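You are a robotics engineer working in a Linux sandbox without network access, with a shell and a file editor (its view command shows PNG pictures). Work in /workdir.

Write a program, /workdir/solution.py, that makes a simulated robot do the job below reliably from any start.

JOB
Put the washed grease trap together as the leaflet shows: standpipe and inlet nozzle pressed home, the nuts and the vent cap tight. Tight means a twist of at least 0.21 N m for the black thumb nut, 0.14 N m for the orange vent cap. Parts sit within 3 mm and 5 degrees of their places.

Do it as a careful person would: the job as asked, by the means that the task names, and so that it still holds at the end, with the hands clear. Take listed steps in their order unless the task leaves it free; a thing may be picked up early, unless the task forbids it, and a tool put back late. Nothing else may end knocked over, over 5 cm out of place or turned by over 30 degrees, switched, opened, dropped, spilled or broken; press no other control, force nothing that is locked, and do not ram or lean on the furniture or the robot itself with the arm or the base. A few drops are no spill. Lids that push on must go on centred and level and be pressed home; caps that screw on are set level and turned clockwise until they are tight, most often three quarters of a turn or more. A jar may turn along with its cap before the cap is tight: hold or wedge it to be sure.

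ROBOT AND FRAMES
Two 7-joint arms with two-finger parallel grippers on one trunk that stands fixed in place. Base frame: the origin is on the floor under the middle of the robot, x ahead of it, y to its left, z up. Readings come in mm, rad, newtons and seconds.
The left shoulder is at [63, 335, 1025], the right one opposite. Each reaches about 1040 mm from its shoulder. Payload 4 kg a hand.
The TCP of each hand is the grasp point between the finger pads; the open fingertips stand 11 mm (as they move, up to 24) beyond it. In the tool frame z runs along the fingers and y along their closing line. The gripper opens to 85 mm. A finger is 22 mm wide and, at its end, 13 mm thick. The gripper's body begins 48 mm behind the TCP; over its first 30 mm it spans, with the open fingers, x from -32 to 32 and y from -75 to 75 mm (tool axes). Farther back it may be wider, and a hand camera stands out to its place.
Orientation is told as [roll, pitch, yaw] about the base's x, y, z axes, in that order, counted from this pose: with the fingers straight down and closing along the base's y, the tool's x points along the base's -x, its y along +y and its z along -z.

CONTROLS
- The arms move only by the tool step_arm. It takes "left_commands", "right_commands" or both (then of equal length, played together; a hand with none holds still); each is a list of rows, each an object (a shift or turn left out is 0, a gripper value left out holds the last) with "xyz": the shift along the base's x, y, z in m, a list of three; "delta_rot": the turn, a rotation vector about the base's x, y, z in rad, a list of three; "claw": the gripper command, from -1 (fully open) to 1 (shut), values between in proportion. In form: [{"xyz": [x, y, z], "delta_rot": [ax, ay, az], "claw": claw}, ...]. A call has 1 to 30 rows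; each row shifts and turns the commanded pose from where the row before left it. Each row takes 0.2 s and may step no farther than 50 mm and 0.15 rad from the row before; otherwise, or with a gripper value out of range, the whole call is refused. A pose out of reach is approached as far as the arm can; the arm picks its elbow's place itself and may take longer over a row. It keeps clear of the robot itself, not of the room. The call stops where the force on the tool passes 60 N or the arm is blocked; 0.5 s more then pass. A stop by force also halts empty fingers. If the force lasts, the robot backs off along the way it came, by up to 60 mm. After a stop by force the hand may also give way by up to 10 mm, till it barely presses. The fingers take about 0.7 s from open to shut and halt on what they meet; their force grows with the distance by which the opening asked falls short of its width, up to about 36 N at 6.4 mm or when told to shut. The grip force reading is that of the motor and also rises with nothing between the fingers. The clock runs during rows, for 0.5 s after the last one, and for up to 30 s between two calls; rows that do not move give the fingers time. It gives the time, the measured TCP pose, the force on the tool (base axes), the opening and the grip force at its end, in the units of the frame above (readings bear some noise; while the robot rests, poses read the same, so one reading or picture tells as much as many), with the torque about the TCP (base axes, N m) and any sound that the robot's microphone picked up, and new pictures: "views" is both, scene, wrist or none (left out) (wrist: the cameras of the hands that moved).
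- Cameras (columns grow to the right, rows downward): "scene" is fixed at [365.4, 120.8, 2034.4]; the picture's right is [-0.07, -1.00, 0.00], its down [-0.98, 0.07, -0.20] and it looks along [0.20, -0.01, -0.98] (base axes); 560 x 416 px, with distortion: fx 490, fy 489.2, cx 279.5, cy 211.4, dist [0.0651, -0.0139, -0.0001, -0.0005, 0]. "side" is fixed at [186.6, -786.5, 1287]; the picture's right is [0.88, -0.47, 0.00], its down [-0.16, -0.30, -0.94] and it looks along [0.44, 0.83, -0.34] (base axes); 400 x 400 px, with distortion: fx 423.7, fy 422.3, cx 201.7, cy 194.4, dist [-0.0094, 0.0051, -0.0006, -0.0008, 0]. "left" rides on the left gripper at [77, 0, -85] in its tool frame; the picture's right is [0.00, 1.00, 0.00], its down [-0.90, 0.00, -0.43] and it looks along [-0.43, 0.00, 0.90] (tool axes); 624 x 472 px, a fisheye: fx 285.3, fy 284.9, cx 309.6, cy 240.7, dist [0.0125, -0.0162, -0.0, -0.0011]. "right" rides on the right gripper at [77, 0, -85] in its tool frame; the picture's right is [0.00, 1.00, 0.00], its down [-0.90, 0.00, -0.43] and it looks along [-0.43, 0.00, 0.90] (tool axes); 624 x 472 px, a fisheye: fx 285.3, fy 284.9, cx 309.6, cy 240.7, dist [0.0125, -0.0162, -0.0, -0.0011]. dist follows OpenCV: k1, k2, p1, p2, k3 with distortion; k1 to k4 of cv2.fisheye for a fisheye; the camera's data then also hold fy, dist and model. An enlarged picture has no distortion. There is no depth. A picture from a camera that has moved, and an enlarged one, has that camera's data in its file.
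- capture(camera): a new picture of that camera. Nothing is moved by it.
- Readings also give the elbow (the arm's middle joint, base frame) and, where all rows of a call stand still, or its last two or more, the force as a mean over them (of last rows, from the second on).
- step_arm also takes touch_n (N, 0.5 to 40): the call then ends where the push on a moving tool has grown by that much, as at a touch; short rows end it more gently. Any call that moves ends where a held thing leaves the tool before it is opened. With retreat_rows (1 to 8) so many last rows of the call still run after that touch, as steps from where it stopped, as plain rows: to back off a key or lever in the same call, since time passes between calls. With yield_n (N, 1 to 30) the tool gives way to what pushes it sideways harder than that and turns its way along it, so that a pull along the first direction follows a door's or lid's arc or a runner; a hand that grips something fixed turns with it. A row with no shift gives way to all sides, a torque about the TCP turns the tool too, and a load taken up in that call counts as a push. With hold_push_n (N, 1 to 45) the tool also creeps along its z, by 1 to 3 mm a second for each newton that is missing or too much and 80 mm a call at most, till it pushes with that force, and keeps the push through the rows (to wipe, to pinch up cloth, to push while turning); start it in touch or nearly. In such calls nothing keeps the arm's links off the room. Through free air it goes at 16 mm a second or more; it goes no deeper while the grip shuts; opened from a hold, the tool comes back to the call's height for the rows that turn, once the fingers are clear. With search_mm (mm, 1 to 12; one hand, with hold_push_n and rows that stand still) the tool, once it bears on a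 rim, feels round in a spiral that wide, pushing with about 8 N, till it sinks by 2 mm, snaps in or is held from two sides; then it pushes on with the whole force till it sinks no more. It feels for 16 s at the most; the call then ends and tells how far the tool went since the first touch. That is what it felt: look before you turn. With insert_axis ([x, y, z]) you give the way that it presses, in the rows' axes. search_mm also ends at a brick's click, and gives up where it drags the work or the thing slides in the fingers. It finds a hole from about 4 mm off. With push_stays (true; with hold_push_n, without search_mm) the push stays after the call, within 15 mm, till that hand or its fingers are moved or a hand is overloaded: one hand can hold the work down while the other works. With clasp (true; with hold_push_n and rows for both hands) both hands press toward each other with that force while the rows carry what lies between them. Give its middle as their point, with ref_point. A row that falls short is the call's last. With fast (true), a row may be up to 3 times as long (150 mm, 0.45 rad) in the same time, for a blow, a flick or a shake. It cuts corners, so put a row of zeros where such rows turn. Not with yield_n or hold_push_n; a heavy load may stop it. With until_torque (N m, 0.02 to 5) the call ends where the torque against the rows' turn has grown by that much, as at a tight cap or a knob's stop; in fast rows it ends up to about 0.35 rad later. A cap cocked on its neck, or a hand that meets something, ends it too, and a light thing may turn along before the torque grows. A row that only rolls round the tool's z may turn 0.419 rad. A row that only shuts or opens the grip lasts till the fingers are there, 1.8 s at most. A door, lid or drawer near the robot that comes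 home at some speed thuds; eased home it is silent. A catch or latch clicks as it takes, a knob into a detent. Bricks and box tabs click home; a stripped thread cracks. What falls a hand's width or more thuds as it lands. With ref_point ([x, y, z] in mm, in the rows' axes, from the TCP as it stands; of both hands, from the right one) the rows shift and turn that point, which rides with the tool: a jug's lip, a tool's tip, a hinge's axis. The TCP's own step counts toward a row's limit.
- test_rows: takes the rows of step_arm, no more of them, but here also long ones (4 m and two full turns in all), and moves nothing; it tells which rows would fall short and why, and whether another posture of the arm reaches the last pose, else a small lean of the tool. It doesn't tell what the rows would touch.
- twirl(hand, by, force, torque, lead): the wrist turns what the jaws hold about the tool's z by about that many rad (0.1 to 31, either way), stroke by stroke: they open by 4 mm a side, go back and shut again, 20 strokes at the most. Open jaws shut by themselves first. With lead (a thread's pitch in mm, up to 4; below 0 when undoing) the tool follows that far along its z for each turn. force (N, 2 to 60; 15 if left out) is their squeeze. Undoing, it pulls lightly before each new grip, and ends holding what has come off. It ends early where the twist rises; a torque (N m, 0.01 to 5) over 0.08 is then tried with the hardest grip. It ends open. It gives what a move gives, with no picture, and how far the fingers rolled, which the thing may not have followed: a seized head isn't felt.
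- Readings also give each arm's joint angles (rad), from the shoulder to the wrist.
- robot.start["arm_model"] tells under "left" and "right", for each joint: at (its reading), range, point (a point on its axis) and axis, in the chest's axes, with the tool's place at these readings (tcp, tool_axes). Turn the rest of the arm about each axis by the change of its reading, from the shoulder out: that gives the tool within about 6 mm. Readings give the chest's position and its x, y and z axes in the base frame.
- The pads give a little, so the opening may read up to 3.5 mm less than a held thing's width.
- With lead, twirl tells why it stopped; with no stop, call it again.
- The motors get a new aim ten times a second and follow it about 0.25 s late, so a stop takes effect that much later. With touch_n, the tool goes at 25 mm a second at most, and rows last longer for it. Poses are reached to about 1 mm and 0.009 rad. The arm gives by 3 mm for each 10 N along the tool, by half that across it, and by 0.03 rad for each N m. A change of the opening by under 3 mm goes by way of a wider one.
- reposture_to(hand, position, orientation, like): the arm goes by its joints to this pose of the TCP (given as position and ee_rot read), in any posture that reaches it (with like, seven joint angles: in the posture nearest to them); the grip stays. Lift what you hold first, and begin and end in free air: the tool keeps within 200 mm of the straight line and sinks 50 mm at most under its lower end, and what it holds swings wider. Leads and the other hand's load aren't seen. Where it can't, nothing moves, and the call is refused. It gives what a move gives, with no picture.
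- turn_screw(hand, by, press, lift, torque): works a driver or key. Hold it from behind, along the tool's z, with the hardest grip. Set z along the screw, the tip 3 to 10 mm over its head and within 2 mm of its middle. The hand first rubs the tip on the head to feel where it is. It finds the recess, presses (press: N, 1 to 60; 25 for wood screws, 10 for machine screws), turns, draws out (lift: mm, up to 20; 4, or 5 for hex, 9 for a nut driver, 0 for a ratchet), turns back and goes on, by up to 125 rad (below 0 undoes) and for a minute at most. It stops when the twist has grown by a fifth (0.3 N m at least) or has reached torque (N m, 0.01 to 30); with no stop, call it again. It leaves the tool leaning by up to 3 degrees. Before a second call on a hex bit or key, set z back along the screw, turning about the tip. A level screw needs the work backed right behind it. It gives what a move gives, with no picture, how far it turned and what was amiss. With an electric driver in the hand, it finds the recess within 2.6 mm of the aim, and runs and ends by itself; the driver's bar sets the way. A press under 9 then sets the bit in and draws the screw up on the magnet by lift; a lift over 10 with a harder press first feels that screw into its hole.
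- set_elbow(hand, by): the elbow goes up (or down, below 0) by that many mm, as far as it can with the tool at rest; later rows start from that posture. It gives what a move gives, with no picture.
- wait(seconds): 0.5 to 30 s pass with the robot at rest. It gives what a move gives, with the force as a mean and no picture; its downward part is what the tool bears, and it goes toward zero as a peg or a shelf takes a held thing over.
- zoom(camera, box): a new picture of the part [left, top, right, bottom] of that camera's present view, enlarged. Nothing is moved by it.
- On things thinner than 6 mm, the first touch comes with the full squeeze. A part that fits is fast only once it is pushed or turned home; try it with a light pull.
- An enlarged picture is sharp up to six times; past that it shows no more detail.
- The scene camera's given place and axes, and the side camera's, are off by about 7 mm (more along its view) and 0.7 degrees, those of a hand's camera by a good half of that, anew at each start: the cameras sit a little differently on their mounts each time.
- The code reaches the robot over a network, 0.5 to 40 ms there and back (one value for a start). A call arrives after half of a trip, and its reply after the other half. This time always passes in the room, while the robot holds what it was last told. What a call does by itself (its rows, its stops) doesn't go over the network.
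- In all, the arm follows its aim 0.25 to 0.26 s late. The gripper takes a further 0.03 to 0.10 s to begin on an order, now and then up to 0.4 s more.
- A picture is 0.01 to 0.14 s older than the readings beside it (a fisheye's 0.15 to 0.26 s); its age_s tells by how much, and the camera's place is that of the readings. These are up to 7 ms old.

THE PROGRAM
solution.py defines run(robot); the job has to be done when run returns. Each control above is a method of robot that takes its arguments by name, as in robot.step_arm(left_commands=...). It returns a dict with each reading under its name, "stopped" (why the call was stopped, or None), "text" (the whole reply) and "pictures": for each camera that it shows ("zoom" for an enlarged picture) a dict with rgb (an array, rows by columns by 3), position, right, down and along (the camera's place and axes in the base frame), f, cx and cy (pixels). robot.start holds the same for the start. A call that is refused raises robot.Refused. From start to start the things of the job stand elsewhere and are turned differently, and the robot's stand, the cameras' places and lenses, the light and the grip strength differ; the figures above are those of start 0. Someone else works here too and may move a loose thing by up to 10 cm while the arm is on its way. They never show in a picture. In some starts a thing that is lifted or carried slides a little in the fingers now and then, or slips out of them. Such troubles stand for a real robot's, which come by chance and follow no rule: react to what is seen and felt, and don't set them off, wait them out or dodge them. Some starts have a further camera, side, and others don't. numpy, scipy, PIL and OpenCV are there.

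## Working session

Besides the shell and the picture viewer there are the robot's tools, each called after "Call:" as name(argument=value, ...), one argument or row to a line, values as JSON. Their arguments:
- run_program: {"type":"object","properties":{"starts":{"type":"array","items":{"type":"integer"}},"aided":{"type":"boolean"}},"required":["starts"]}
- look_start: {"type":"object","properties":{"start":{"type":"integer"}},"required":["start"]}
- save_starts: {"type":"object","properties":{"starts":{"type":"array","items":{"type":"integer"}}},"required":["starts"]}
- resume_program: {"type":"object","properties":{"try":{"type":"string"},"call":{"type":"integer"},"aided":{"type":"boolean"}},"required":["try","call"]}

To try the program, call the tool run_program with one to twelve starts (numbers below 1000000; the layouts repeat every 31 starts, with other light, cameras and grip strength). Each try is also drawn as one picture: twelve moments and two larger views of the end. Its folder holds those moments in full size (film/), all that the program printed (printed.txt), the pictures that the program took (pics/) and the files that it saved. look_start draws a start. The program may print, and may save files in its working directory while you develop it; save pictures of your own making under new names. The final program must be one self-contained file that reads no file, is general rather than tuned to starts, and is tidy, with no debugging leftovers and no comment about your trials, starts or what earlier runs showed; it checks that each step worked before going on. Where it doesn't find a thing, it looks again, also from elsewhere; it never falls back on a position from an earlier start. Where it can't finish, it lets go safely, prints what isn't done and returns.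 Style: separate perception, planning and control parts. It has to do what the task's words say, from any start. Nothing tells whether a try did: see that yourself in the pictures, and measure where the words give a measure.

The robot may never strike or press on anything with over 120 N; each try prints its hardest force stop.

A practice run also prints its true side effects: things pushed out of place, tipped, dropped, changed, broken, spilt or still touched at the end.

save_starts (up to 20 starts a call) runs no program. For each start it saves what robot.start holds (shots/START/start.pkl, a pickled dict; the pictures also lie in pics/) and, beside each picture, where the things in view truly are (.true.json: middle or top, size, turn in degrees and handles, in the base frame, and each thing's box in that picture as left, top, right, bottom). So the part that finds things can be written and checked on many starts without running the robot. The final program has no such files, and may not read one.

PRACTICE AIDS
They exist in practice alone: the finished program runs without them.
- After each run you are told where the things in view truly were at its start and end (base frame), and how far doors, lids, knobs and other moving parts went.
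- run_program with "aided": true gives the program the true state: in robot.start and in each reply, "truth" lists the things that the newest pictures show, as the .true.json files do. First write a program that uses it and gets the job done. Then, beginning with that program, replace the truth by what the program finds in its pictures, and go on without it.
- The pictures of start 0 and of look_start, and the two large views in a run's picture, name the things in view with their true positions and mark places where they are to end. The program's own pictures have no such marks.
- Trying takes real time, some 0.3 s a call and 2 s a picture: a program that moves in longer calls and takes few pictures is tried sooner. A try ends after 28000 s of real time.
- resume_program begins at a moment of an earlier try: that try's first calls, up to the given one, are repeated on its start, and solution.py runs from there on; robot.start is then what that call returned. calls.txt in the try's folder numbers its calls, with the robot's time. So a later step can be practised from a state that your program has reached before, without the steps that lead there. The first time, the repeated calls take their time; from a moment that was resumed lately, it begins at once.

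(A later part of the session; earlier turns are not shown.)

```bash
cd /workdir; cat dev/p1_geom.py dev/p2_shapes.py
```

```text
"""Puts the grease trap together as its leaflet shows.

The file has five parts: geometry, the shapes of the parts, perception, planning
and control; the job at the end strings them together. Lengths are in mm, angles
in rad, and a pose is a 4 x 4 matrix in the robot's base frame.
"""
import copy
import functools
import itertools
from dataclasses import dataclass, field

import cv2
import numpy as np
from scipy.ndimage import gaussian_filter1d, map_coordinates
from scipy.optimize import least_squares
from scipy.spatial.transform import Rotation

# ---------------------------------------------------------------------------
# Geometry
# ---------------------------------------------------------------------------

HANDS = ("left", "right")
UP = np.array([0.0, 0.0, 1.0])
DEG = np.pi / 180
FINGERS_DOWN = np.diag([1.0, -1.0, -1.0])
READING_ZERO = np.diag([-1.0, 1.0, -1.0])


class Failure(Exception):
    """A step did not work; the message says which and how."""


def unit(v):
    v = np.asarray(v, float)
    return v / np.maximum(np.linalg.norm(v, axis=-1, keepdims=True), 1e-9)


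def length(v):
    return float(np.linalg.norm(v))


def wrap(angle):
    return (angle + np.pi) % (2 * np.pi) - np.pi


def bearing(v):
    return float(np.arctan2(v[1], v[0]))


def rotation(vector):
    return cv2.Rodrigues(np.asarray(vector, float))[0]


def turn_between(a, b):
    """The rotation vector, in base axes, that takes pose a to pose b."""
    return Rotation.from_matrix(b[:3, :3] @ a[:3, :3].T).as_rotvec()


def pose(axes=np.eye(3), place=(0, 0, 0)):
    matrix = np.eye(4)
    matrix[:3, :3] = axes
    matrix[:3, 3] = place
    return matrix


def level(x=0.0, y=0.0, z=0.0, yaw=0.0):
    return pose(rotation(UP * yaw), (x, y, z))


def inverse(frame):
    return pose(frame[:3, :3].T, -frame[:3, :3].T @ frame[:3, 3])


def apply(frame, points):
    return np.asarray(points, float) @ frame[:3, :3].T + frame[:3, 3]


def shifted(frame, shift):
    return pose(frame[:3, :3], frame[:3, 3] + shift)


def raised(frame, height):
    return shifted(frame, UP * height)


def turned(frame, vector, about):
    """The pose after a turn (a rotation vector in base axes) about a point."""
    turn = rotation(vector)
    return pose(turn @ frame[:3, :3], about + turn @ (frame[:3, 3] - about))


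def yaw_of(frame):
    return bearing(frame[:3, 0])


def tilt_of(frame):
    return float(np.arccos(np.clip(frame[2, 2], -1, 1)))


def tool_axes(heading, lean=0.0):
    """Fingers down, the camera on the side of heading, the fingers leaning that way."""
    return rotation(UP * heading) @ rotation([0, -lean, 0]) @ FINGERS_DOWN


def between(a, b, share):
    axes = rotation(turn_between(a, b) * share) @ a[:3, :3]
    return pose(axes, a[:3, 3] + share * (b[:3, 3] - a[:3, 3]))


# ---------------------------------------------------------------------------
# Shapes. A part's frame lies in the middle of its foot, with z up. The tank's
# and the lid's x points to the outlet (red) end; a baffle's x is across it.
# ---------------------------------------------------------------------------

BENCH = 840.0
TANK_FLOOR = 7.0
FLANGE = 125.2
SLOTS = (-34.0, 4.0, 42.0)
SPIGOT = 87.0
STUDS = [(-105.0, -84.0), (105.0, 84.0), (-105.0, 84.0), (105.0, -84.0)]
STUD_TOP = 144.0
LID_PLATE = 6.0
INLET = -83.2
VENT = 87.0


@dataclass
class Solid:
    """A box, or an upright cylinder inscribed in that box."""

    frame: np.ndarray
    half: np.ndarray
    round: bool = False

    def at(self, frame):
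        return Solid(frame @ self.frame, self.half, self.round)

    def extent(self):
        """The half sizes of the box round it, along the axes that it is given in."""
        return np.abs(self.frame[:3, :3]) @ self.half

    def corners(self):
        if self.round:
            angles = np.arange(40) * np.pi / 20
            plan = np.column_stack([np.cos(angles), np.sin(angles)])
        else:
            plan = np.array([[1, 1], [-1, 1], [-1, -1], [1, -1]])
        points = [np.column_stack([plan, np.full(len(plan), z)]) for z in (-1, 1)]
        return apply(self.frame, np.vstack(points) * self.half)

    def skin(self, pitch=9.0):
        """Points spread over the surface."""
        counts = np.ceil(2 * self.half / pitch).astype(int) + 1
        grid = np.array(list(itertools.product(*[np.linspace(-1, 1, n) for n in counts])))
        grid = grid[np.abs(grid).max(axis=1) > 0.999]
        if self.round:
            square = np.abs(grid[:, :2]).max(axis=1, keepdims=True)
            grid[:, :2] = unit(grid[:, :2]) * square
        return apply(self.frame, grid * self.half)

    def distance(self, points):
        local = np.abs((points - self.frame[:3, 3]) @ self.frame[:3, :3])
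        if self.round:
            radial = np.hypot(local[:, 0], local[:, 1]) - self.half[0]
            over = np.column_stack([radial, local[:, 2] - self.half[2]])
        else:
            over = local - self.half
        return np.linalg.norm(np.maximum(over, 0), axis=1) + np.minimum(over.max(axis=1), 0)

    def hides(self, eye, points):
        """Which points lie behind this solid's box, as seen from the eye."""
        axes = self.frame[:3, :3]
        start, way = (eye - self.frame[:3, 3]) @ axes, (points - eye) @ axes + 1e-9
        one, other = (-self.half - start) / way, (self.half - start) / way
        enter = np.minimum(one, other).max(axis=1)
        leave = np.maximum(one, other).min(axis=1)
        return (enter < leave) & (enter > 0) & (enter < 0.995)


def box(x, y, z):
    low, high = np.array([sorted(x), sorted(y), sorted(z)], float).T
    return Solid(pose(place=(low + high) / 2), (high - low) / 2)


def cylinder(radius, z, x=0.0, y=0.0):
    half = np.array([radius, radius, (z[1] - z[0]) / 2])
    return Solid(level(x, y, (z[0] + z[1]) / 2), half, round=True)


@dataclass
class Piece:
    """A convex piece of a part, with the colour by which its outline shows."""

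    solid: Solid
    colour: str
    mark: bool = False


@dataclass
class Grip:
    """How a part is gripped: its width between the pads, how far the fingertips reach
    below its top, and its yaw of the closing line (None for a round part)."""

    width: float
    bite: float
    across: float = None

    @property
    def wide(self):
        return self.width + 18

    @property
    def loose(self):
        return self.width + 11


@dataclass(eq=False)
class Kind:
    """How a kind of thing looks, the room that it takes and how it is gripped.
    Symmetry counts the yaws at which it looks the same (0 if round); the spot is a point
    that has the colour of its first piece; least is how many outline points must be in view
    to know it."""

    name: str
    pieces: list
    height: float
    grip: Grip = None
    symmetry: int = 0
    bulk: list = field(default_factory=list)
    spot: tuple = None
    least: int = 25

    def __post_init__(self):
        self.bulk = self.bulk + [piece.solid for piece in self.pieces if not piece.mark]
        if self.spot is None:
            first = self.pieces[0].solid
            self.spot = apply(first.frame, [0, 0, 0.7 * first.half[2]])

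    def corners(self):
        return np.vstack([piece.solid.corners() for piece in self.pieces])

    def yaws(self, step=6 * DEG):
        return np.arange(0, 2 * np.pi / self.symmetry - 1e-6, step) if self.symmetry else [0.0]


def hole(radius, z, colour, x=0.0, y=0.0):
    return Piece(cylinder(radius, (z, z), x, y), colour, mark=True)


def rim(x, y, width, z):
    """Four walls of this width, just inside the rectangle of these half sizes."""
    return ([box((side * x, side * (x - width)), (-y, y), z) for side in (-1, 1)]
            + [box((-x, x), (side * y, side * (y - width)), z) for side in (-1, 1)])


def sticker(x, colour):
    return Piece(box(x, (-50, 50), (FLANGE, FLANGE)), colour, mark=True)


TANK = Kind("tank", [sticker((131, 148), "red"), sticker((-148, -131), "blue")], FLANGE,
            symmetry=1, least=150, bulk=rim(150, 95, 24, (0, FLANGE - 1))
            + [cylinder(3, (FLANGE, STUD_TOP), x, y) for x, y in STUDS])
GREEN = Kind("green baffle", [Piece(box((-2, 2), (-18, 18), (60, 114.5)), "green"),
                              Piece(box((-2, 2), (-69, 69), (0, 69)), "green")],
             115, Grip(4, 26, across=0), symmetry=2)
YELLOW = Kind("yellow baffle", [Piece(box((-2, 2), (-69, 69), (30, 115)), "yellow")],
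              115, Grip(4, 26, across=0), symmetry=2, bulk=[box((-2, 2), (-69, 69), (0, 30))])
PIPE = Kind("standpipe", [Piece(cylinder(16, (0, 88)), "white"), hole(12.5, 88, "any")],
            88, Grip(31.5, 27))
BELL = Kind("siphon bell", [Piece(cylinder(22, (0, 50.5)), "red")], 52, Grip(43.5, 25))
BASKET = Kind("strainer basket", [Piece(box((-4.8, 4.8), (-66, 66), (48, 62.5)), "black")],
              63, Grip(10, 16, across=0), symmetry=2, bulk=[box((-39, 39), (-67.5, 67.5), (0, 44))])
LID = Kind("lid", [Piece(box((-39.7, 39.7), (-7.5, 7.5), (LID_PLATE, 31)), "black"),
                   Piece(cylinder(20, (LID_PLATE, 16), INLET), "blue")]
           + [hole(4, LID_PLATE, "hole", x, y) for x, y in STUDS],
           31, Grip(16, 19, across=90 * DEG), symmetry=1,
           bulk=[box((-150, 150), (-95, 95), (0, LID_PLATE - 1)), cylinder(4, (0, 19), VENT)])
NUT = Kind("thumb nut", [Piece(cylinder(14.3, (4, 17)), "black"), hole(3.3, 17, "any")],
           17, Grip(29.5, 13.5))
CAP = Kind("vent cap", [Piece(cylinder(14.9, (2, 18.3)), "orange")], 19, Grip(29.7, 15))
NOZZLE = Kind("inlet nozzle", [Piece(cylinder(15.2, (17, 52)), "blue"),
                               Piece(cylinder(13.3, (0, 13)), "blue"),
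                               Piece(cylinder(20, (12, 18)), "blue"), hole(11, 54.5, "black")],
              55, Grip(31.5, 28))

TRAY = Kind("blue tray", [Piece(box((-160, 160), (-162.5, 162.5), (9, 9)), "blue", mark=True)],
            12, symmetry=2, bulk=rim(160, 162.5, 7, (0, 12)), spot=(155, 0, 9))
SHEET = box((-210, 210), (-1, 1), (0, 297)).at(pose(rotation([-26.4 * DEG, 0, 0])))
LEAFLET = Kind("leaflet", [Piece(SHEET, "white")], 266, symmetry=1,
               spot=apply(SHEET.frame, [190, 0, 130]))
RACK_POSTS = [box((-11, 11), (46 * side, 69 * side), (0, 30)) for side in (-1, 1)]


def fingertip(opening):
    """How far the fingertips stand beyond the TCP."""
    return np.sqrt(57.5 ** 2 - (opening / 2 - 5.5) ** 2) - 33


def finger_solids(opening):
    gap, tip = opening / 2, fingertip(opening)
    solids = []
    for side in (-1, 1):
        solids += [box((-11, 11), (gap * side, (gap + 13) * side), (tip - 38, tip)),
                   box((-14, 14), (gap * side, (gap + 21) * side), (tip - 46, tip - 30)),
                   box((-20, 20), (gap * side, (gap + 32) * side), (tip - 60, tip - 42))]
    return solids


def hand_solids(opening):
    """The gripper and the wrist in the tool frame, without the camera."""
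    knuckle = max(opening / 2 + 32, 62)
    return finger_solids(opening) + [box((-20, 20), (-knuckle, knuckle), (-90, -44)),
                                     box((-32, 32), (-42, 42), (-78, -48)),
                                     cylinder(42, (-150, -78)), cylinder(48, (-330, -150))]


CAMERA_BODY = box((30, 102), (-24, 24), (-150, -74))
```

```bash
cd /workdir; cat dev/p3_see.py
```

```text
# ---------------------------------------------------------------------------
# Perception
# ---------------------------------------------------------------------------

HUES = {"red": (0, 11), "orange": (23, 9), "yellow": (49, 11), "green": (140, 30),
        "blue": (216, 28)}
CAMERA_ERROR = np.array([4.0, 4.0, 6.0, 0.007, 0.007, 0.007])


def nudge(six):
    """A small shift and turn as a pose."""
    return pose(rotation(six[3:]), six[:3])


def white_balance(rgb):
    """Gains that make the steel and the tiles grey."""
    pixels = rgb[::3, ::3].reshape(-1, 3).astype(np.float32)
    pixels = pixels[(pixels.min(axis=1) > 45) & (pixels.max(axis=1) < 190)]
    pixels = pixels[np.ptp(pixels, axis=1) < 0.25 * pixels.max(axis=1)]
    if len(pixels) < 200:
        return np.ones(3, np.float32)
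    return 1 / np.median(pixels / pixels.mean(axis=1, keepdims=True), axis=0)


class Camera:
    """What is known of a camera beyond its given data: its colour cast and mounting error."""

    def __init__(self, picture):
        self.picture = picture
        self.gains = white_balance(picture["rgb"])
        self.error = np.zeros(6)


class View:
    """A picture with its camera's geometry, and the solids that stand in its way."""

    def __init__(self, picture, camera, screens=()):
        self.data = picture
        self.camera = camera
        self.screens = list(screens)
        self.rgb = picture["rgb"].astype(np.float32) * camera.gains
        axes = np.column_stack([picture[name] for name in ("right", "down", "along")])
        self.given = pose(Rotation.from_matrix(axes).as_matrix(), picture["position"])
        self.channels = {}

    @property
    def frame(self):
        return self.given @ nudge(self.camera.error)

    @property
    def eye(self):
        return self.frame[:3, 3]

    def behind(self, solids):
        """The same picture, with further solids in its way."""
        view = copy.copy(self)
        view.screens = self.screens + solids
        return view

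    def project(self, points, frame=None):
        """The pixels of points; those behind the camera land far outside the picture."""
        frame = self.frame if frame is None else frame
        local = (np.asarray(points) - frame[:3, 3]) @ frame[:3, :3]
        depth = np.maximum(local[..., 2], 1e-3)
        x, y = local[..., 0] / depth, local[..., 1] / depth
        data = self.data
        if data.get("model") == "fisheye":
            radius = np.maximum(np.hypot(x, y), 1e-9)
            angle = np.arctan(radius)
            scale = angle * np.polyval([*data["dist"][::-1], 1], angle ** 2) / radius
            scale = np.where(angle < 1.08, scale, 100.0)
            x, y = x * scale, y * scale
        elif data.get("model") == "radial":
            k1, k2, p1, p2, k3 = data["dist"]
            r2 = np.minimum(x * x + y * y, 1.0)
            scale = 1 + r2 * (k1 + r2 * (k2 + r2 * k3))
            x, y = (x * scale + 2 * p1 * x * y + p2 * (r2 + 2 * x * x),
                    y * scale + p1 * (r2 + 2 * y * y) + 2 * p2 * x * y)
        return np.stack([data["cx"] + data["f"] * x,
                         data["cy"] + data.get("fy", data["f"]) * y], axis=-1)

    def contains(self, pixels, border=3):
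        rows, columns = self.rgb.shape[:2]
        return ((pixels > border) & (pixels < [columns - 1 - border, rows - 1 - border])).all(-1)

    def sees(self, points):
        seen = self.contains(self.project(points))
        eye = self.eye
        for solid in self.screens:
            seen &= ~solid.hides(eye, points)
        return seen

    def pixels_per_mm(self, point):
        return self.data["f"] / length(point - self.eye)

    def channel(self, colour):
        """An image that is high where that colour is; a clear step in it is about 0.5."""
        if colour not in self.channels:
            if colour in HUES:
                hue, saturation, value = cv2.split(cv2.cvtColor(self.rgb, cv2.COLOR_RGB2HSV))
                middle, spread = HUES[colour]
                off = ((hue - middle + 180) % 360 - 180) / spread
                image = saturation * value / (value + 20) * np.exp(-0.5 * off ** 4)
            elif colour == "white":
                image = np.log(self.rgb.min(axis=2) + 15)
            elif colour == "hole":
                image = -np.log(self.rgb[..., 0] + 15)
            else:
                image = -np.log(self.rgb.max(axis=2) + 15)
            self.channels[colour] = image.astype(np.float32)
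        return self.channels[colour]

    def has_colour(self, points, colour):
        """Which points fall on that colour, or within a few pixels of it."""
        image = self.channel(colour)
        if colour not in HUES:
            image = image - cv2.blur(image, (71, 71))
        return lookup(cv2.dilate(image, np.ones((5, 5))), self.project(points)) > 0.17

    def steps(self, colour):
        """The height of the steps in a channel along columns and rows, blurred over 2.5 mm."""
        key = (colour, "steps")
        if key not in self.channels:
            blur = max(1.0, 2.5 * self.data["f"] / (self.eye[2] - BENCH))
            rows, columns = np.gradient(cv2.GaussianBlur(self.channel(colour), (0, 0), blur))
            self.channels[key] = 2.5 * blur * np.dstack([columns, rows])
        return self.channels[key]


def lookup(image, pixels):
    """The image's values at the nearest pixels."""
    index = np.clip(np.rint(pixels), 0, np.array(image.shape[1::-1]) - 1).astype(int)
    return image[index[..., 1], index[..., 0]]


@dataclass
class Outline:
    """Points along a part's outline in one view: in the part's frame, with their
    outward normals in the picture and the colours by which they show."""

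    points: np.ndarray
    normals: np.ndarray
    colours: np.ndarray


def outline(view, kind, frame, spacing=2.5):
    """The visible outline of a part that lies at this pose."""
    pieces = []
    for piece in kind.pieces:
        corners = piece.solid.corners()
        pixels = np.clip(view.project(apply(frame, corners)), -1e5, 1e5).astype(np.float32)
        order = cv2.convexHull(pixels, returnPoints=False)[:, 0]
        pieces.append((piece, corners[order], pixels[order]))
    points, normals, colours = [np.zeros((0, 3))], [np.zeros((0, 2))], []
    from_above = apply(inverse(frame), view.eye)[2]
    for piece, loop, hull in pieces:
        if len(loop) < 3 or (piece.mark and from_above < loop[0, 2] + 5):
            continue
        sides = np.roll(loop, -1, axis=0) - loop
        ends = np.cumsum(np.linalg.norm(sides, axis=1))
        count = max(16, int(ends[-1] / spacing))
        run = (np.arange(count) + 0.5) * ends[-1] / count
        index = np.searchsorted(ends, run)
        tangent = unit(sides[index])
        local = loop[index] + sides[index] - tangent * (ends[index] - run)[:, None]
        pixels = view.project(apply(frame, local))
        along = unit(view.project(apply(frame, local + 0.1 * tangent)) - pixels)
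        normal = np.column_stack([along[:, 1], -along[:, 0]])
        if cv2.contourArea(hull, oriented=True) < 0:
            normal = -normal
        keep = view.sees(apply(frame, local))
        for other, other_loop, other_hull in pieces:
            lower = piece.mark and loop[0, 2] > other_loop[:, 2].max() - 1
            if other is not piece and not other.mark and not lower and len(other_hull) > 2:
                outside = pixels + 1.5 * normal
                keep &= [cv2.pointPolygonTest(other_hull, (float(u), float(v)), False) < 0
                         for u, v in outside]
        points.append(local[keep])
        normals.append(normal[keep])
        colours += [piece.colour] * int(keep.sum())
    return Outline(np.vstack(points), np.vstack(normals), np.array(colours))


def find_edges(view, line, frame, reach):
    """For each outline point, the best edge within reach (pixels) along its normal,
    and whether there is one."""
    pixels = view.project(apply(frame, line.points))
    steps = np.arange(-reach - 2, reach + 2.01, 0.5)
    probes = pixels[:, None] + steps[:, None] * line.normals[:, None]
    fall = np.zeros(probes.shape[:2])
    for colour in set(line.colours):
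        mine = line.colours == colour
        profile = map_coordinates(view.channel(colour), [probes[mine, :, 1], probes[mine, :, 0]],
                                  order=1, mode="nearest")
        slope = -2 * gaussian_filter1d(profile, 1.6, axis=1, order=1, mode="nearest")
        fall[mine] = np.abs(slope) if colour == "any" else slope
    liked = fall * (1 - 0.4 * (steps / (reach + 2)) ** 2)
    best = np.argmax(liked[:, 2:-2], axis=1) + 2
    edges = pixels + steps[best, None] * line.normals
    return sharpened(view, edges, line.normals), fall[np.arange(len(best)), best] > 0.022


def sharpened(view, edges, normals):
    """Moves rough edge points to where the picture itself changes fastest."""
    steps = np.arange(-4, 4.01, 0.5)
    probes = (edges[:, None] + steps[:, None] * normals[:, None]).astype(np.float32)
    profile = cv2.remap(view.rgb, probes[..., 0], probes[..., 1], cv2.INTER_LINEAR,
                        borderMode=cv2.BORDER_REPLICATE)
    slope = gaussian_filter1d(profile, 1.4, axis=1, order=1, mode="nearest")
    change = unit(profile[:, 11:14].mean(axis=1) - profile[:, 3:6].mean(axis=1))
    steep = (slope * change[:, None]).sum(axis=2)
    best = np.argmax(steep[:, 5:-5], axis=1) + 5
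    before, peak, after = (steep[np.arange(len(best)), best + k] for k in (-1, 0, 1))
    fine = np.clip(0.25 * (before - after) / np.minimum(before - 2 * peak + after, -1e-6), -.5, .5)
    return edges + (steps[best] + fine)[:, None] * normals


@dataclass
class Fit:
    """A pose found in pictures, the share of the visible outline that bears it out,
    and how many outline points were visible."""

    frame: np.ndarray
    support: float
    count: int

    def good(self, support=0.6, count=20):
        return self.support >= support and self.count >= count


def match(views, kind, frame, reach_mm):
    """The edges that belong to a part's outline in each view."""
    matches = []
    for view in views:
        line = outline(view, kind, frame)
        if len(line.points):
            scale = view.pixels_per_mm(apply(frame, line.points.mean(axis=0)))
            edges, found = find_edges(view, line, frame, float(np.clip(reach_mm * scale, 2, 60)))
            matches.append((view, line, edges, found, scale))
    return matches


def misfit(matches, frame, camera_frame=lambda view: None):
    """How far, in mm, each found edge lies off the outline."""
    errors = [np.zeros(0)]
    for view, line, edges, found, scale in matches:
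        pixels = view.project(apply(frame, line.points[found]), camera_frame(view))
        errors.append(((pixels - edges[found]) * line.normals[found]).sum(axis=1) / scale)
    return np.concatenate(errors)


def judged(views, kind, frame):
    matches = match(views, kind, frame, 2.0)
    count = sum(len(line.points) for _, line, *_ in matches)
    close = sum(int((np.abs(misfit([m], frame)) < max(1.1, 1.3 / m[4])).sum()) for m in matches)
    return Fit(frame, close / max(count, 1), count)


def robust(errors, scale):
    """Errors weighed so that least squares on them shrugs off stray edges."""
    return np.sign(errors) * np.sqrt(np.log1p((errors / scale) ** 2))


def fit(views, kind, frame, freedom, reaches=(6, 3, 1.5, 1.0), pivot=None):
    """Refines a part's pose on its outline. Freedom gives how far it may be off along
    and about the pivot's axes; the pivot is the part's own frame if left out."""
    pivot = frame if pivot is None else pivot
    freedom = np.asarray(freedom, float)
    free = np.flatnonzero(freedom)
    held = inverse(pivot) @ frame

    def placed(values):
        six = np.zeros(6)
        six[free] = values * freedom[free]
        return pivot @ nudge(six) @ held

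    values = np.zeros(len(free))
    for reach in reaches:
        matches = match(views, kind, placed(values), reach)
        values = least_squares(
            lambda v: np.concatenate([robust(misfit(matches, placed(v)), max(reach / 3, 0.4)), v]),
            values, diff_step=None, max_nfev=12).x
    return judged(views, kind, placed(values))


def calibrate(views, tank):
    """Finds the mounting errors of the views' cameras together with the tank's pose."""
    cameras = list({id(view.camera): view.camera for view in views}.values())

    def unpack(values):
        errors = values[3:].reshape(-1, 6) * CAMERA_ERROR
        frame = tank @ level(values[0], values[1], 0, values[2] / 140)
        return frame, {id(camera): error for camera, error in zip(cameras, errors)}

    def residuals(values, matches, scale):
        frame, errors = unpack(values)
        off = misfit(matches, frame, lambda view: view.given @ nudge(errors[id(view.camera)]))
        return np.concatenate([robust(off, scale), values[3:]])

    values = np.concatenate([np.zeros(3)] + [camera.error / CAMERA_ERROR for camera in cameras])
    for reach in (12, 8, 5, 3, 1.5, 1.0):
        matches = match(views, TANK, unpack(values)[0], reach)
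        values = least_squares(residuals, values, args=(matches, max(reach / 3, 0.4)),
                               max_nfev=20).x
        for camera in cameras:
            camera.error = unpack(values)[1][id(camera)]
    return judged(views, TANK, unpack(values)[0])


def grid(frame, half_x, half_y, pitch=4.0):
    """Places on the bench in a rectangle round a frame."""
    x, y = np.meshgrid(np.arange(-half_x, half_x, pitch), np.arange(-half_y, half_y, pitch))
    flat = level(*frame[:2, 3], BENCH + 2, yaw_of(frame))
    return apply(flat, np.column_stack([x.ravel(), y.ravel(), np.zeros(x.size)]))


def outline_scores(views, kind, frame, shifts):
    """How well the outline runs along edges when the part is shifted by each of the shifts."""
    total, count = np.zeros(len(shifts)), 0
    for view in views:
        line = outline(view, kind, frame, spacing=5.0)
        pixels = view.project(apply(frame, line.points) + shifts[:, None])
        count += len(line.points)
        for colour in set(line.colours):
            mine = line.colours == colour
            fall = -(lookup(view.steps(colour), pixels[:, mine]) * line.normals[mine]).sum(axis=2)
            total += np.tanh((np.abs(fall) if colour == "any" else fall) / 0.3).sum(axis=1)
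    return total / (count + 12) * (2 * count >= kind.least)


def nearest_views(views, point, count=4):
    seeing = [view for view in views if view.contains(view.project(point), border=-40)]
    return sorted(seeing, key=lambda view: -view.pixels_per_mm(point))[:count]


def likely_poses(views, kind, places, yaws, count):
    """The best few poses that have the part's spot over one of the places."""
    spots = places + UP * kind.spot[2]
    seen = np.array([view.sees(spots) for view in views])
    coloured = seen & np.array([view.has_colour(spots, kind.pieces[0].colour) for view in views])
    places = places[coloured.sum(axis=0) >= np.maximum(1, 0.55 * seen.sum(axis=0))]
    tiles = np.floor(places[:, :2] / 70)
    scored = []
    for tile in np.unique(tiles, axis=0):
        group = places[(tiles == tile).all(axis=1)]
        middle = group.mean(axis=0)
        near = nearest_views(views, middle, 3)
        for yaw in yaws:
            frame = level(*middle, yaw) @ level(-kind.spot[0], -kind.spot[1])
            scores = outline_scores(near, kind, frame, group - middle)
            scored += [(scores[i], shifted(frame, group[i] - middle))
                       for i in np.argsort(-scores)[:25] if scores[i] > 0.12]
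    poses = []
    for _, frame in sorted(scored, key=lambda entry: -entry[0]):
        if len(poses) < count and not any(alike(kind, frame, other) for other in poses):
            poses.append(frame)
    return poses


def alike(kind, a, b, distance=18.0, angle=40 * DEG):
    """Whether two poses of a part are nearly the same."""
    turn = wrap(kind.symmetry * (yaw_of(a) - yaw_of(b))) / max(kind.symmetry, 1)
    return length((a - b)[:2, 3]) < distance and abs(turn) < angle


def standing(kind, sideways, height):
    """The freedom of a part that stands on something level."""
    return [sideways, sideways, height, 0, 0, sideways / 70 if kind.symmetry else 0]


def search(views, kind, places, count=1, yaws=None, height=3.0):
    """Fits of up to count things of a kind that stand on these places, the best first."""
    yaws = kind.yaws() if yaws is None else yaws
    span = np.abs(kind.corners()).max()
    reaches = (0.12 * span,) * bool(span > 80) + (7, 4, 2, 1.2)
    fits = [fit(nearest_views(views, apply(frame, kind.spot)), kind, frame,
                standing(kind, 10, height), reaches)
            for frame in likely_poses(views, kind, places, yaws, count + 4)]
    found = []
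    for one in sorted(fits, key=lambda one: -one.support * one.count / (one.count + 25)):
        new = not any(alike(kind, one.frame, other.frame, 25, np.pi) for other in found)
        if new and one.good(0.5, kind.least):
            found.append(one)
    return found[:count]
```

```bash
cd /workdir; cat dev/p4_kin.py dev/p5_plan.py
```

```text
# ---------------------------------------------------------------------------
# Planning: what an arm reaches, how it grips a part and by which way it goes
# ---------------------------------------------------------------------------

CAMERA_PLACE = np.array([77.0, 0.0, -85.0])
CAMERA_LOOK = unit([-0.43, 0.0, 0.9028])
MOST_BEND = 1.98


class Reach:
    """One arm as two links and a wrist, with its elbow up."""

    def __init__(self, start, hand):
        model = start["arm_model"][hand]
        points = np.array(model["point"]) + start["chest position"]
        tcp = np.array(model["tcp"]) + start["chest position"]
        self.shoulder = points[1]
        self.upper = length(points[3] - points[1])
        self.fore = length(points[5] - points[3])
        self.longest = self.upper + self.fore - 9
        self.hand_length = length(tcp - points[5])
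        self.side = 1 if hand == "left" else -1

    def wrist(self, tool):
        return tool[:3, 3] - self.hand_length * tool[:3, 2]

    def elbow(self, tool):
        span = self.wrist(tool) - self.shoulder
        far = min(length(span), self.upper + self.fore - 0.01)
        along = (far ** 2 + self.upper ** 2 - self.fore ** 2) / (2 * far)
        way = unit(span)
        lift = np.sqrt(max(self.upper ** 2 - along ** 2, 0.0))
        return self.shoulder + along * way + lift * unit(UP - way[2] * way)

    def angles(self, tool):
        """The arm's stretch, the bend of its wrist and the roll of its last joint."""
        wrist = self.wrist(tool)
        forearm = unit(wrist - self.elbow(tool))
        z, y = tool[:3, 2], tool[:3, 1]
        hinge = unit(np.cross(z, forearm))
        bend = np.arccos(np.clip(forearm @ z, -1, 1))
        if np.cross(wrist - self.shoulder, UP) @ hinge < 0:
            bend = -bend
        roll = np.arctan2(np.cross(hinge, y) @ z, hinge @ y)
        return length(wrist - self.shoulder), float(bend), float(roll)

    def slack(self, tool):
        """Room to the nearest limit, in mm or the like; below zero is out of reach."""
        stretch, bend, roll = self.angles(tool)
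        return min(self.longest - stretch, stretch - 330, 200 * (MOST_BEND - bend),
                   200 * (bend - 0.35), 100 * (2.35 - abs(roll)))

    def facing(self, point):
        return bearing(np.asarray(point)[:2] - self.shoulder[:2])

    def joints(self, tool):
        """Joint angles near those that reach the pose with the elbow up."""
        stretch, bend, roll = self.angles(tool)
        upper = self.elbow(tool) - self.shoulder
        cosine = (stretch ** 2 - self.upper ** 2 - self.fore ** 2) / (2 * self.upper * self.fore)
        swing = self.facing(self.wrist(tool))
        pitch = np.arctan2(upper[:2] @ [np.cos(swing), np.sin(swing)], upper[2])
        return [-self.side * swing, float(pitch), 0.0, float(np.arccos(np.clip(cosine, -1, 1))),
                0.0, bend, self.side * roll]

    def drawn_in(self, tool):
        """The pose, moved level toward the shoulder as far as it takes to reach it."""
        for _ in range(150):
            stretch, bend, _ = self.angles(tool)
            if stretch <= self.longest and bend <= MOST_BEND:
                break
            tool = shifted(tool, 2 * unit((self.shoulder - self.wrist(tool)) * [1, 1, 0]))
        return tool

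    def split(self, tool):
        """A tool's axes as a lean and a heading that is wound as the last joint is."""
        z = tool[:3, 2]
        lean = unit(np.cross(-UP, z)) * np.arccos(np.clip(-z[2], -1, 1))
        heading = yaw_of(pose(rotation(-lean) @ tool[:3, :3]))
        ahead = self.facing(self.wrist(tool))
        return lean, ahead + wrap(heading - ahead)

    def line(self, a, b, step=40.0, turn=0.12):
        """Poses from a to b on a straight line, turning the way the last joint allows."""
        (lean_a, heading_a), (lean_b, heading_b) = self.split(a), self.split(b)
        shift = b[:3, 3] - a[:3, 3]
        swing = abs(heading_b - heading_a) + length(lean_b - lean_a)
        count = int(max(1, np.ceil(length(shift) / step), np.ceil(swing / turn)))
        return [pose(rotation(lean_a + s * (lean_b - lean_a))
                     @ tool_axes(heading_a + s * (heading_b - heading_a)), a[:3, 3] + s * shift)
                for s in np.arange(1, count + 1) / count]


def view_pose(target, distance, heading, lean, roll=0.0):
    """The tool pose whose camera looks at a point from a distance."""
    axes = tool_axes(heading, lean) @ rotation(UP * roll)
    return pose(axes, target - axes @ (CAMERA_PLACE + distance * CAMERA_LOOK))


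def lookout(reach, target, distance, lean, swing=0.0, roll=0.0):
    """A pose in reach that looks at the target, leaning more if it has to; else None."""
    for more in np.arange(lean, 66 * DEG, 5 * DEG):
        tool = view_pose(target, distance, reach.facing(target) + swing, more, roll)
        if reach.slack(tool) > 4:
            return tool
    return None


@dataclass(eq=False)
class Thing:
    kind: Kind
    frame: np.ndarray
    fitted: bool = False

    def solids(self):
        return [solid.at(self.frame) for solid in self.kind.bulk]


class World:
    """The things of the job, what else is in the way, and the level spots that are free."""

    def __init__(self):
        self.things = []
        self.fixtures = []
        self.free_spots = []

    def every(self, kind):
        return [thing for thing in self.things if thing.kind is kind]

    def loose(self, kind):
        return [thing for thing in self.every(kind) if not thing.fitted]

    def base(self):
        """The thing that the next part goes on: the lid once it is on, else the tank."""
        return [thing for thing in self.every(TANK) + self.every(LID) if thing.fitted][-1]

    def move_base(self, frame):
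        change = frame @ inverse(self.base().frame)
        for thing in self.things:
            if thing.fitted:
                thing.frame = change @ thing.frame

    def solids(self, without=None):
        return self.fixtures + [solid for thing in self.things if thing is not without
                                for solid in thing.solids()]

    def ceiling(self, without=None):
        """The height above which a hand and its load pass over all things of the job."""
        tops = [thing.frame[2, 3] + thing.kind.height for thing in self.things
                if thing is not without]
        return max(tops + [BENCH + STUD_TOP]) + 18


@functools.lru_cache(None)
def hand_points(opening):
    solids = hand_solids(opening) + [CAMERA_BODY]
    return np.vstack([solid.skin(6 if solid.half.max() < 80 else 14) for solid in solids])


@functools.lru_cache(None)
def part_points(kind):
    return np.vstack([solid.skin(8) for solid in kind.bulk])


def clearance(points, solids, most=10.0):
    """The distance from the points to the nearest solid, up to most."""
    room = most
    low, high = points.min(axis=0), points.max(axis=0)
    for solid in solids:
        middle, half = solid.frame[:3, 3], solid.extent() + most
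        if (middle - half < high).all() and (middle + half > low).all():
            near = points[(np.abs(points - middle) < half).all(axis=1)]
            room = min(room, solid.distance(near).min(initial=most))
    return room


def above(solids, frame):
    """The solids that rise beside a part, without those that it stands on."""
    return [solid for solid in solids if solid.frame[2, 3] + solid.extent()[2] > frame[2, 3] + 2]


def route(reach, start, goal, points, ceiling):
    """Poses that rise, cross with all the points (tool frame) above the ceiling, and descend."""

    def aloft(tool):
        return raised(tool, max(0.0, ceiling - (points @ tool[2, :3]).min() - tool[2, 3]))

    if length((goal - start)[:2, 3]) < 15 and length(turn_between(start, goal)) < 0.15:
        poses = reach.line(start, goal, 25)
    else:
        crossing = [aloft(tool) for tool in reach.line(aloft(start), aloft(goal), 35)]
        poses = reach.line(start, aloft(start), 25) + crossing + reach.line(aloft(goal), goal, 25)
    return [reach.drawn_in(tool) for tool in poses]


def grasp_pose(kind, frame, heading, lean, cant=0.0):
    """The tool with its pads on a part's upright axis. It leans about the closing line,
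    and is canted about the heading."""
    depth = kind.grip.bite / 2
    height = kind.height - kind.grip.bite + depth * np.cos(lean) + 11 * abs(np.sin(lean))
    pad = apply(frame, [0, 0, height])
    axes = tool_axes(heading, lean)
    tool = pose(axes, pad - axes[:, 2] * (fingertip(kind.grip.width) - depth))
    return turned(tool, cant * np.array([np.cos(heading), np.sin(heading), 0]), pad)


@dataclass
class Grasp:
    """One way of having a part in the hand where it stands."""

    heading: float
    lean: float
    cant: float
    side: int
    merit: float

    def tool(self, kind, frame, canted=True):
        return grasp_pose(kind, frame, yaw_of(frame) + self.heading, self.lean, self.cant * canted)


def grasps(reach, kind, frame, lean, opening, rise, solids, cants=(0.0,)):
    """The grasps that are clear of the solids, and from which the hand can rise straight."""
    if kind.grip.across is None:
        headings = np.arange(24) * 15 * DEG
    else:
        headings = kind.grip.across + np.array([90, -90]) * DEG
    found = []
    for (side, heading), cant in itertools.product(enumerate(headings), cants):
        grasp = Grasp(heading, lean, cant, side, 0.0)
        tool = grasp.tool(kind, frame)
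        slack = min(reach.slack(tool), reach.slack(raised(tool, rise)))
        room = clearance(apply(tool, hand_points(opening)), solids) if slack >= 0 else 0
        if room >= 2:
            grasp.merit = (8 * np.sqrt(room) + 1.5 * np.sqrt(min(slack, 40))
                           - 1.5 * reach.angles(tool)[2] ** 2 - 70 * abs(cant))
            found.append(grasp)
    return sorted(found, key=lambda grasp: -grasp.merit)[:4]


@dataclass
class Transfer:
    """How one arm takes a part to a place; spin is the part's yaw there, against the place's."""

    hand: str
    grasp: Grasp
    spin: float


def plan_transfer(reaches, world, thing, frame, goal, entry):
    """The best way to take a thing from a pose to the goal, which it must enter straight
    from entry above; None if no arm can."""
    kind, solids = thing.kind, world.solids(without=thing)
    cants = np.array([0, -4, 4, -8, 8] if kind.symmetry else [0]) * DEG
    ranked = []
    for (hand, reach), lean in itertools.product(reaches.items(), np.arange(0, 51, 5) * DEG):
        ends = grasps(reach, kind, goal, lean, kind.grip.loose, entry + 8, above(solids, goal))
        if ends:
            picks = grasps(reach, kind, frame, lean, kind.grip.wide, 14, above(solids, frame), cants)
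            ranked += [(pick.merit + end.merit - 14 * abs(lean - 10 * DEG), hand, pick, end)
                       for pick in picks for end in ends
                       if kind.symmetry != 1 or pick.side == end.side]
    for _, hand, pick, end in sorted(ranked, key=lambda option: -option[0])[:25]:
        start, finish = pick.tool(kind, frame), end.tool(kind, goal)
        load = apply(inverse(pick.tool(kind, frame, canted=False)) @ frame, part_points(kind))
        points = np.vstack([hand_points(kind.grip.loose), load])
        way = route(reaches[hand], start, finish, points, world.ceiling(thing))
        aside = [tool for tool in way
                 if min(length((tool - end)[:2, 3]) for end in (start, finish)) > 3]
        if all(clearance(apply(tool, points), solids) > 3 for tool in aside):
            return Transfer(hand, pick, end.heading - pick.heading)
    return None


def plan_relay(reaches, world, thing, goal, entry):
    """A free spot where the thing can be set down and gripped anew for the goal, and the
    transfer to that spot; None if there is none."""
    solids = world.solids(without=thing)
    for spot in sorted(world.free_spots, key=lambda spot: length((spot - goal)[:2, 3])):
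        free = clearance(apply(spot, part_points(thing.kind)), above(solids, spot)) > 8
        if free and plan_transfer(reaches, world, thing, spot, goal, entry):
            transfer = plan_transfer(reaches, world, thing, thing.frame, spot, 5)
            if transfer:
                return spot, transfer
    return None


@dataclass
class Stroke:
    """The arc, clockwise from the first heading to the last, on which a hand turns a nut."""

    hand: str
    lean: float
    first: float
    last: float


def plan_stroke(reaches, world, thing, frame):
    """The longest clear arc round a nut or cap that sits at this pose; None if there is none."""
    kind, solids = thing.kind, above(world.solids(without=thing), frame)
    solids = [solid for solid in solids if solid.distance(frame[None, :3, 3])[0] > 5]
    best, best_merit = None, 0.0
    for (hand, reach), lean in itertools.product(reaches.items(), np.arange(0, 51, 5) * DEG):

        def clear(heading):
            tool = grasp_pose(kind, frame, heading, lean)
            return (reach.slack(tool) > 8 and reach.slack(raised(tool, 20)) > 0
                    and clearance(apply(tool, hand_points(kind.grip.loose)), solids) > 4)

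        headings = reach.facing(frame[:3, 3]) + np.arange(110, -111, -10) * DEG
        for arc in [list(arc) for free, arc in itertools.groupby(headings, clear) if free]:
            merit = arc[0] - arc[-1] - 0.8 * lean
            if arc[0] - arc[-1] > 55 * DEG and merit > best_merit:
                best, best_merit = Stroke(hand, lean, arc[0], arc[-1]), merit
    return best
```

```bash
cd /workdir; cat dev/p6_ctrl.py; cat dev/d1.py dev/tools.py dev/build.sh
```

```text
# ---------------------------------------------------------------------------
# Control
# ---------------------------------------------------------------------------

FULL_OPENING = 85.0
ROWS_PER_CALL = 30
DOWN = [0, 0, -1]


class Link:
    """The line to the robot; keeps its latest readings."""

    def __init__(self, robot):
        self.robot = robot
        self.latest = robot.start

    def call(self, control, **arguments):
        reply = getattr(self.robot, control)(**arguments)
        if "left_position" in reply:
            self.latest = reply
        return reply


class Arm:
    """Moves one arm and reads it. Rows count from the commanded pose, the aim."""

    def __init__(self, link, hand):
        self.link = link
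        self.hand = hand
        self.reach = Reach(link.robot.start, hand)
        self.aim = self.tool
        self.load = None
        self.held = None

    def reading(self, name):
        return self.link.latest[f"{self.hand}_{name}"]

    @property
    def tool(self):
        axes = Rotation.from_euler("xyz", self.reading("ee_rot")).as_matrix() @ READING_ZERO
        return pose(axes, self.reading("position"))

    @property
    def opening(self):
        return self.reading("gripper_width")

    def points(self):
        """The surface of the hand and its load, in the tool frame."""
        hand = hand_points(round(self.opening))
        if self.load is None:
            return hand
        return np.vstack([hand, apply(self.held, part_points(self.load.kind))])

    def play(self, rows, **options):
        """Plays rows in as few calls as may be; returns why it stopped early, or None."""
        for first in range(0, len(rows), ROWS_PER_CALL):
            commands = {f"{self.hand}_commands": rows[first:first + ROWS_PER_CALL]}
            stopped = self.link.call("step_arm", **commands, **options)["stopped"]
            if stopped:
                self.aim = self.tool
                return stopped
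        return None

    def follow(self, poses, **options):
        rows = []
        longest, widest = (145, 0.44) if options.get("fast") else (49, 0.148)
        for goal in poses:
            shift, turn = goal[:3, 3] - self.aim[:3, 3], turn_between(self.aim, goal)
            count = int(max(1, np.ceil(length(shift) / longest), np.ceil(length(turn) / widest)))
            rows += [{"xyz": (shift / count / 1000).tolist(),
                      "delta_rot": (turn / count).tolist()}] * count
            self.aim = goal
        return self.play(rows, **options)

    def move(self, goal, step=25.0, **options):
        return self.follow(self.reach.line(self.aim, goal, step), **options)

    def miss(self, goal):
        """How far the tool is from a pose, with a degree counted as a millimetre."""
        tool = self.tool
        return max(length((goal - tool)[:3, 3]), length(turn_between(tool, goal)) / DEG)

    def settle(self, goal, within=0.6):
        """Brings the tool, in free air, as close to a nearby pose as it will come."""
        self.move(goal)
        for _ in range(8):
            if self.miss(goal) < within:
                break
            self.aim = between(goal, self.tool, 0.6 if self.miss(goal) < 2 else 1.0)
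            self.follow([goal])

    def reposture(self, goal):
        angles = Rotation.from_matrix(goal[:3, :3] @ READING_ZERO).as_euler("xyz")
        self.link.call("reposture_to", hand=self.hand, position=goal[:3, 3].tolist(),
                       orientation=angles.tolist(), like=self.reach.joints(goal))
        self.aim = self.tool

    def grip(self, opening):
        self.play([{"claw": float(np.clip(1 - 2 * opening / FULL_OPENING, -1, 1))}])

    def feel_for_hole(self, push):
        self.play([{}] * 5, hold_push_n=push, search_mm=5, insert_axis=DOWN)
        self.aim = self.tool

    def twist_about(self, point):
        """The torque on the tool about the upright line through a point, in N m."""
        lever = (self.tool[:3, 3] - point) / 1000
        return self.reading("torque")[2] + np.cross(lever, self.reading("ft_force"))[2]


class Eyes:
    """Takes pictures."""

    def __init__(self, link):
        self.link = link
        self.cameras = {name: Camera(picture)
                        for name, picture in link.robot.start["pictures"].items()}
        self.mounts = {hand: inverse(Arm(link, hand).tool)
                       @ View(self.cameras[hand].picture, self.cameras[hand]).given
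                       for hand in HANDS}

    def fixed(self, name):
        picture = self.link.call("capture", camera=name)["pictures"][name]
        return View(picture, self.cameras[name])

    def from_hand(self, arm, points=None):
        """The hand camera's view once the arm rests, enlarged round the points if given."""
        self.link.call("wait", seconds=0.5)
        frame = self.box_round(arm, points) if points is not None else None
        if frame is None:
            picture = self.link.call("capture", camera=arm.hand)["pictures"][arm.hand]
        else:
            picture = self.link.call("zoom", camera=arm.hand, box=frame)["pictures"]["zoom"]
        picture = dict(picture, position=apply(arm.tool, CAMERA_PLACE))
        hand = [solid.at(arm.tool) for solid in hand_solids(arm.opening)]
        return View(picture, self.cameras[arm.hand], hand)

    def box_round(self, arm, points):
        """The part of the hand camera's picture that holds the points; None if most of it."""
        camera = self.cameras[arm.hand]
        pixels = View(camera.picture, camera).project(
            points, arm.tool @ self.mounts[arm.hand] @ nudge(camera.error))
        half = np.maximum(0.57 * np.ptp(pixels, axis=0) + 16, 52)
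        middle = (pixels.min(axis=0) + pixels.max(axis=0)) / 2
        low, high = middle - half, middle + half
        inside = (low > 0).all() and (high < camera.picture["rgb"].shape[1::-1]).all()
        return [int(side) for side in (*low, *high)] if inside and half.max() < 215 else None




# ---- dev hooks
import pickle, time
def _d(F): return f"({F[0,3]:.1f},{F[1,3]:.1f},{F[2,3]:.1f}) y{yaw_of(F)/DEG:.1f} t{tilt_of(F)/DEG:.1f}"
_LOG=open('log.txt','w'); _T0=time.time(); _L=[None]; _V=[]
def _p(*a):
    print(f"{_L[0].latest['time_s'] if _L[0] else 0:.0f}/{time.time()-_T0:.0f} c{getattr(_L[0],'n',0)}",*a,file=_LOG,flush=True)
def _vd(v): return dict(pic=v.data,cam=[n for n,c in _E[0].cameras.items() if c is v.camera][0],err=v.camera.error.copy(),gains=v.camera.gains,screens=[(s.frame,s.half,s.round) for s in v.screens])
_E=[None]
def _wrap(owner,name,after):
    f=getattr(owner,name) if not isinstance(owner,dict) else owner[name]
    def g(*a,**k):
        r=f(*a,**k); after(r,*a,**k); return r
    if isinstance(owner,dict): owner[name]=g
    else: setattr(owner,name,g)
def _call(r,self,control,**k):
    _L[0]=self; self.n=getattr(self,'n',0)+1
    if 'truth' in r and r['truth'] and r.get('pictures'): self.truth=r['truth']
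    t=[l for l in r['text'].split('\n') if l.startswith(('heard','left hand','right hand','stopped','the left','the right'))]
    if t and not (len(t)==1 and 'torque grew' in t[0] and 0): _p('   #',control,[q for q in k if 'commands' not in q],' '.join(t)[:170])
_wrap(Link,'call',_call)
_wrap(Eyes,'__init__',lambda r,s,l:_E.__setitem__(0,s))
def _tr(kind,F):
    key=kind.name.replace('lid','trap lid').replace('vent ','').replace('blue tray','blue draining')
    c=apply(F,[0,0,{'tank':72}.get(kind.name,kind.height/2)])
    ts=[t for t in getattr(_L[0],'truth',[]) if key in t['name']]
    if not ts: return ''
    t=min(ts,key=lambda t:length(np.array(t['centre'])-c))
    return f" | err {np.round(c-t['centre'],1)}"+(f" y{wrap(kind.symmetry*(yaw_of(F)-t['yaw']*DEG))/DEG/kind.symmetry:.1f}" if kind.symmetry else '')+f" t{t['tilt']}"
def _loc(r,self,views,thing,freedom,**k):
    import sys
    who=sys._getframe(2).f_code.co_name
    _V.append(1); n=len(_V)
    if _SAVE:
        o=self.world.solids(without=thing)
        pickle.dump(dict(views=[_vd(v.behind(o)) for v in views],kind=thing.kind.name,start=thing.frame,frame=r.frame,freedom=freedom,opts=k,who=who),open(f'fit{n:03d}.pkl','wb'))
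    _p(f' fit{n} {who} {thing.kind.name} {_d(r.frame)} s{r.support:.2f} n{r.count} d{np.round((r.frame-thing.frame)[:3,3],1)}'+_tr(thing.kind,r.frame))
_SAVE=True
_wrap(Mover,'locate',_loc)
def _srch(r,views,kind,places,*a,**k):
    _p(f' search {kind.name}:',[f'{_d(f.frame)} s{f.support:.2f} n{f.count}' for f in r])
_wrap(globals(),'search',_srch)
_wrap(globals(),'calibrate',lambda r,views,t:_p(' calib',_d(r.frame),r.support,len(views),_tr(TANK,r.frame),[np.round(_E[0].cameras[h].error/[1,1,1,DEG,DEG,DEG],2) for h in HANDS]))
_wrap(globals(),'plan_transfer',lambda r,re,w,t,f,g,e:_p('PLAN',t.kind.name,_d(f),'->',_d(g),r and f"{r.hand} head {wrap(yaw_of(f)+r.grasp.heading)/DEG:.0f} lean {r.grasp.lean/DEG:.0f} cant {r.grasp.cant/DEG:.0f} end {wrap(yaw_of(g)+r.grasp.heading+r.spin)/DEG:.0f} m{r.grasp.merit:.0f}"))
_wrap(globals(),'plan_stroke',lambda r,*a:_p('STROKE',r and f"{r.hand} lean {r.lean/DEG:.0f} {r.first/DEG:.0f}..{r.last/DEG:.0f}"))
_wrap(Fitter,'lower',lambda r,s,arm,g,f:_p(f'  lower gap {r:.1f} xy {np.round((arm.load.frame-g)[:2,3],1)} F',arm.reading('ft_force')))
_wrap(Fitter,'pick',lambda r,s,arm,t,g:_p(f'  picked w {arm.opening} f {arm.reading("grasp_force")}'))
def _sv(r,self,*a):
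    pickle.dump([_vd(v) for v in r],open(f'survey{self.link.n}.pkl','wb'))
_wrap(Scout,'survey',_sv)
_print=print
def print(*a,**k):
    if 'file' in k: return _print(*a,**k)
    _print(*a); _p('!!',*a)
import sys,pickle,json,glob,time; sys.path[:0]=['/workdir','/workdir/dev']
import types,numpy as np,cv2,mont
S=types.ModuleType('S'); sys.modules['S']=S
exec(compile(''.join(open(f).read() for f in sorted(glob.glob('/workdir/dev/p[0-9]*.py'))),'S','exec'),S.__dict__)
from S import *
np.set_printoptions(suppress=True,linewidth=170,precision=2)
def draw(view,items,crop=True,size=460,screens=False):
    im=view.data['rgb']; pts=[]
    for k,f in items:
        l=outline(view,k,f); pts.append(view.project(apply(f,l.points)))
    P=np.vstack(pts) if pts else np.zeros((0,2))
    if crop and len(P):
        c=(P.min(0)+P.max(0))/2; r=np.ptp(P,axis=0).max()/2*1.25+8
    else: c=np.array(im.shape[1::-1])/2; r=max(im.shape[:2])/2
    s=size/2/r; M=np.array([[s,0,size/2-s*c[0]],[0,s,size/2-s*c[1]]])
    o=cv2.warpAffine(im,M,(size,size),flags=cv2.INTER_CUBIC)
    for p in P: cv2.circle(o,tuple(np.round(M@[*p,1]).astype(int).tolist()),1,(255,0,255),-1)
    if screens:
        for b in view.screens:
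            q=view.project(b.corners()); 
            if np.abs(q).max()<3000: cv2.polylines(o,[cv2.convexHull((np.c_[q,np.ones(len(q))]@M.T).astype(np.int32))],True,(0,255,255))
    return o
def desc(f):
    F=f.frame if hasattr(f,'support') else f
    return f"{F[:3,3]} yaw {yaw_of(F)/DEG:.2f} tilt {tilt_of(F)/DEG:.2f}"+(f" sup {f.support:.2f} n {f.count}" if hasattr(f,'support') else '')
#!/bin/bash
cd /workdir; cat dev/p[0-9]*.py "$@" > solution.py; python3 -m py_compile solution.py
```

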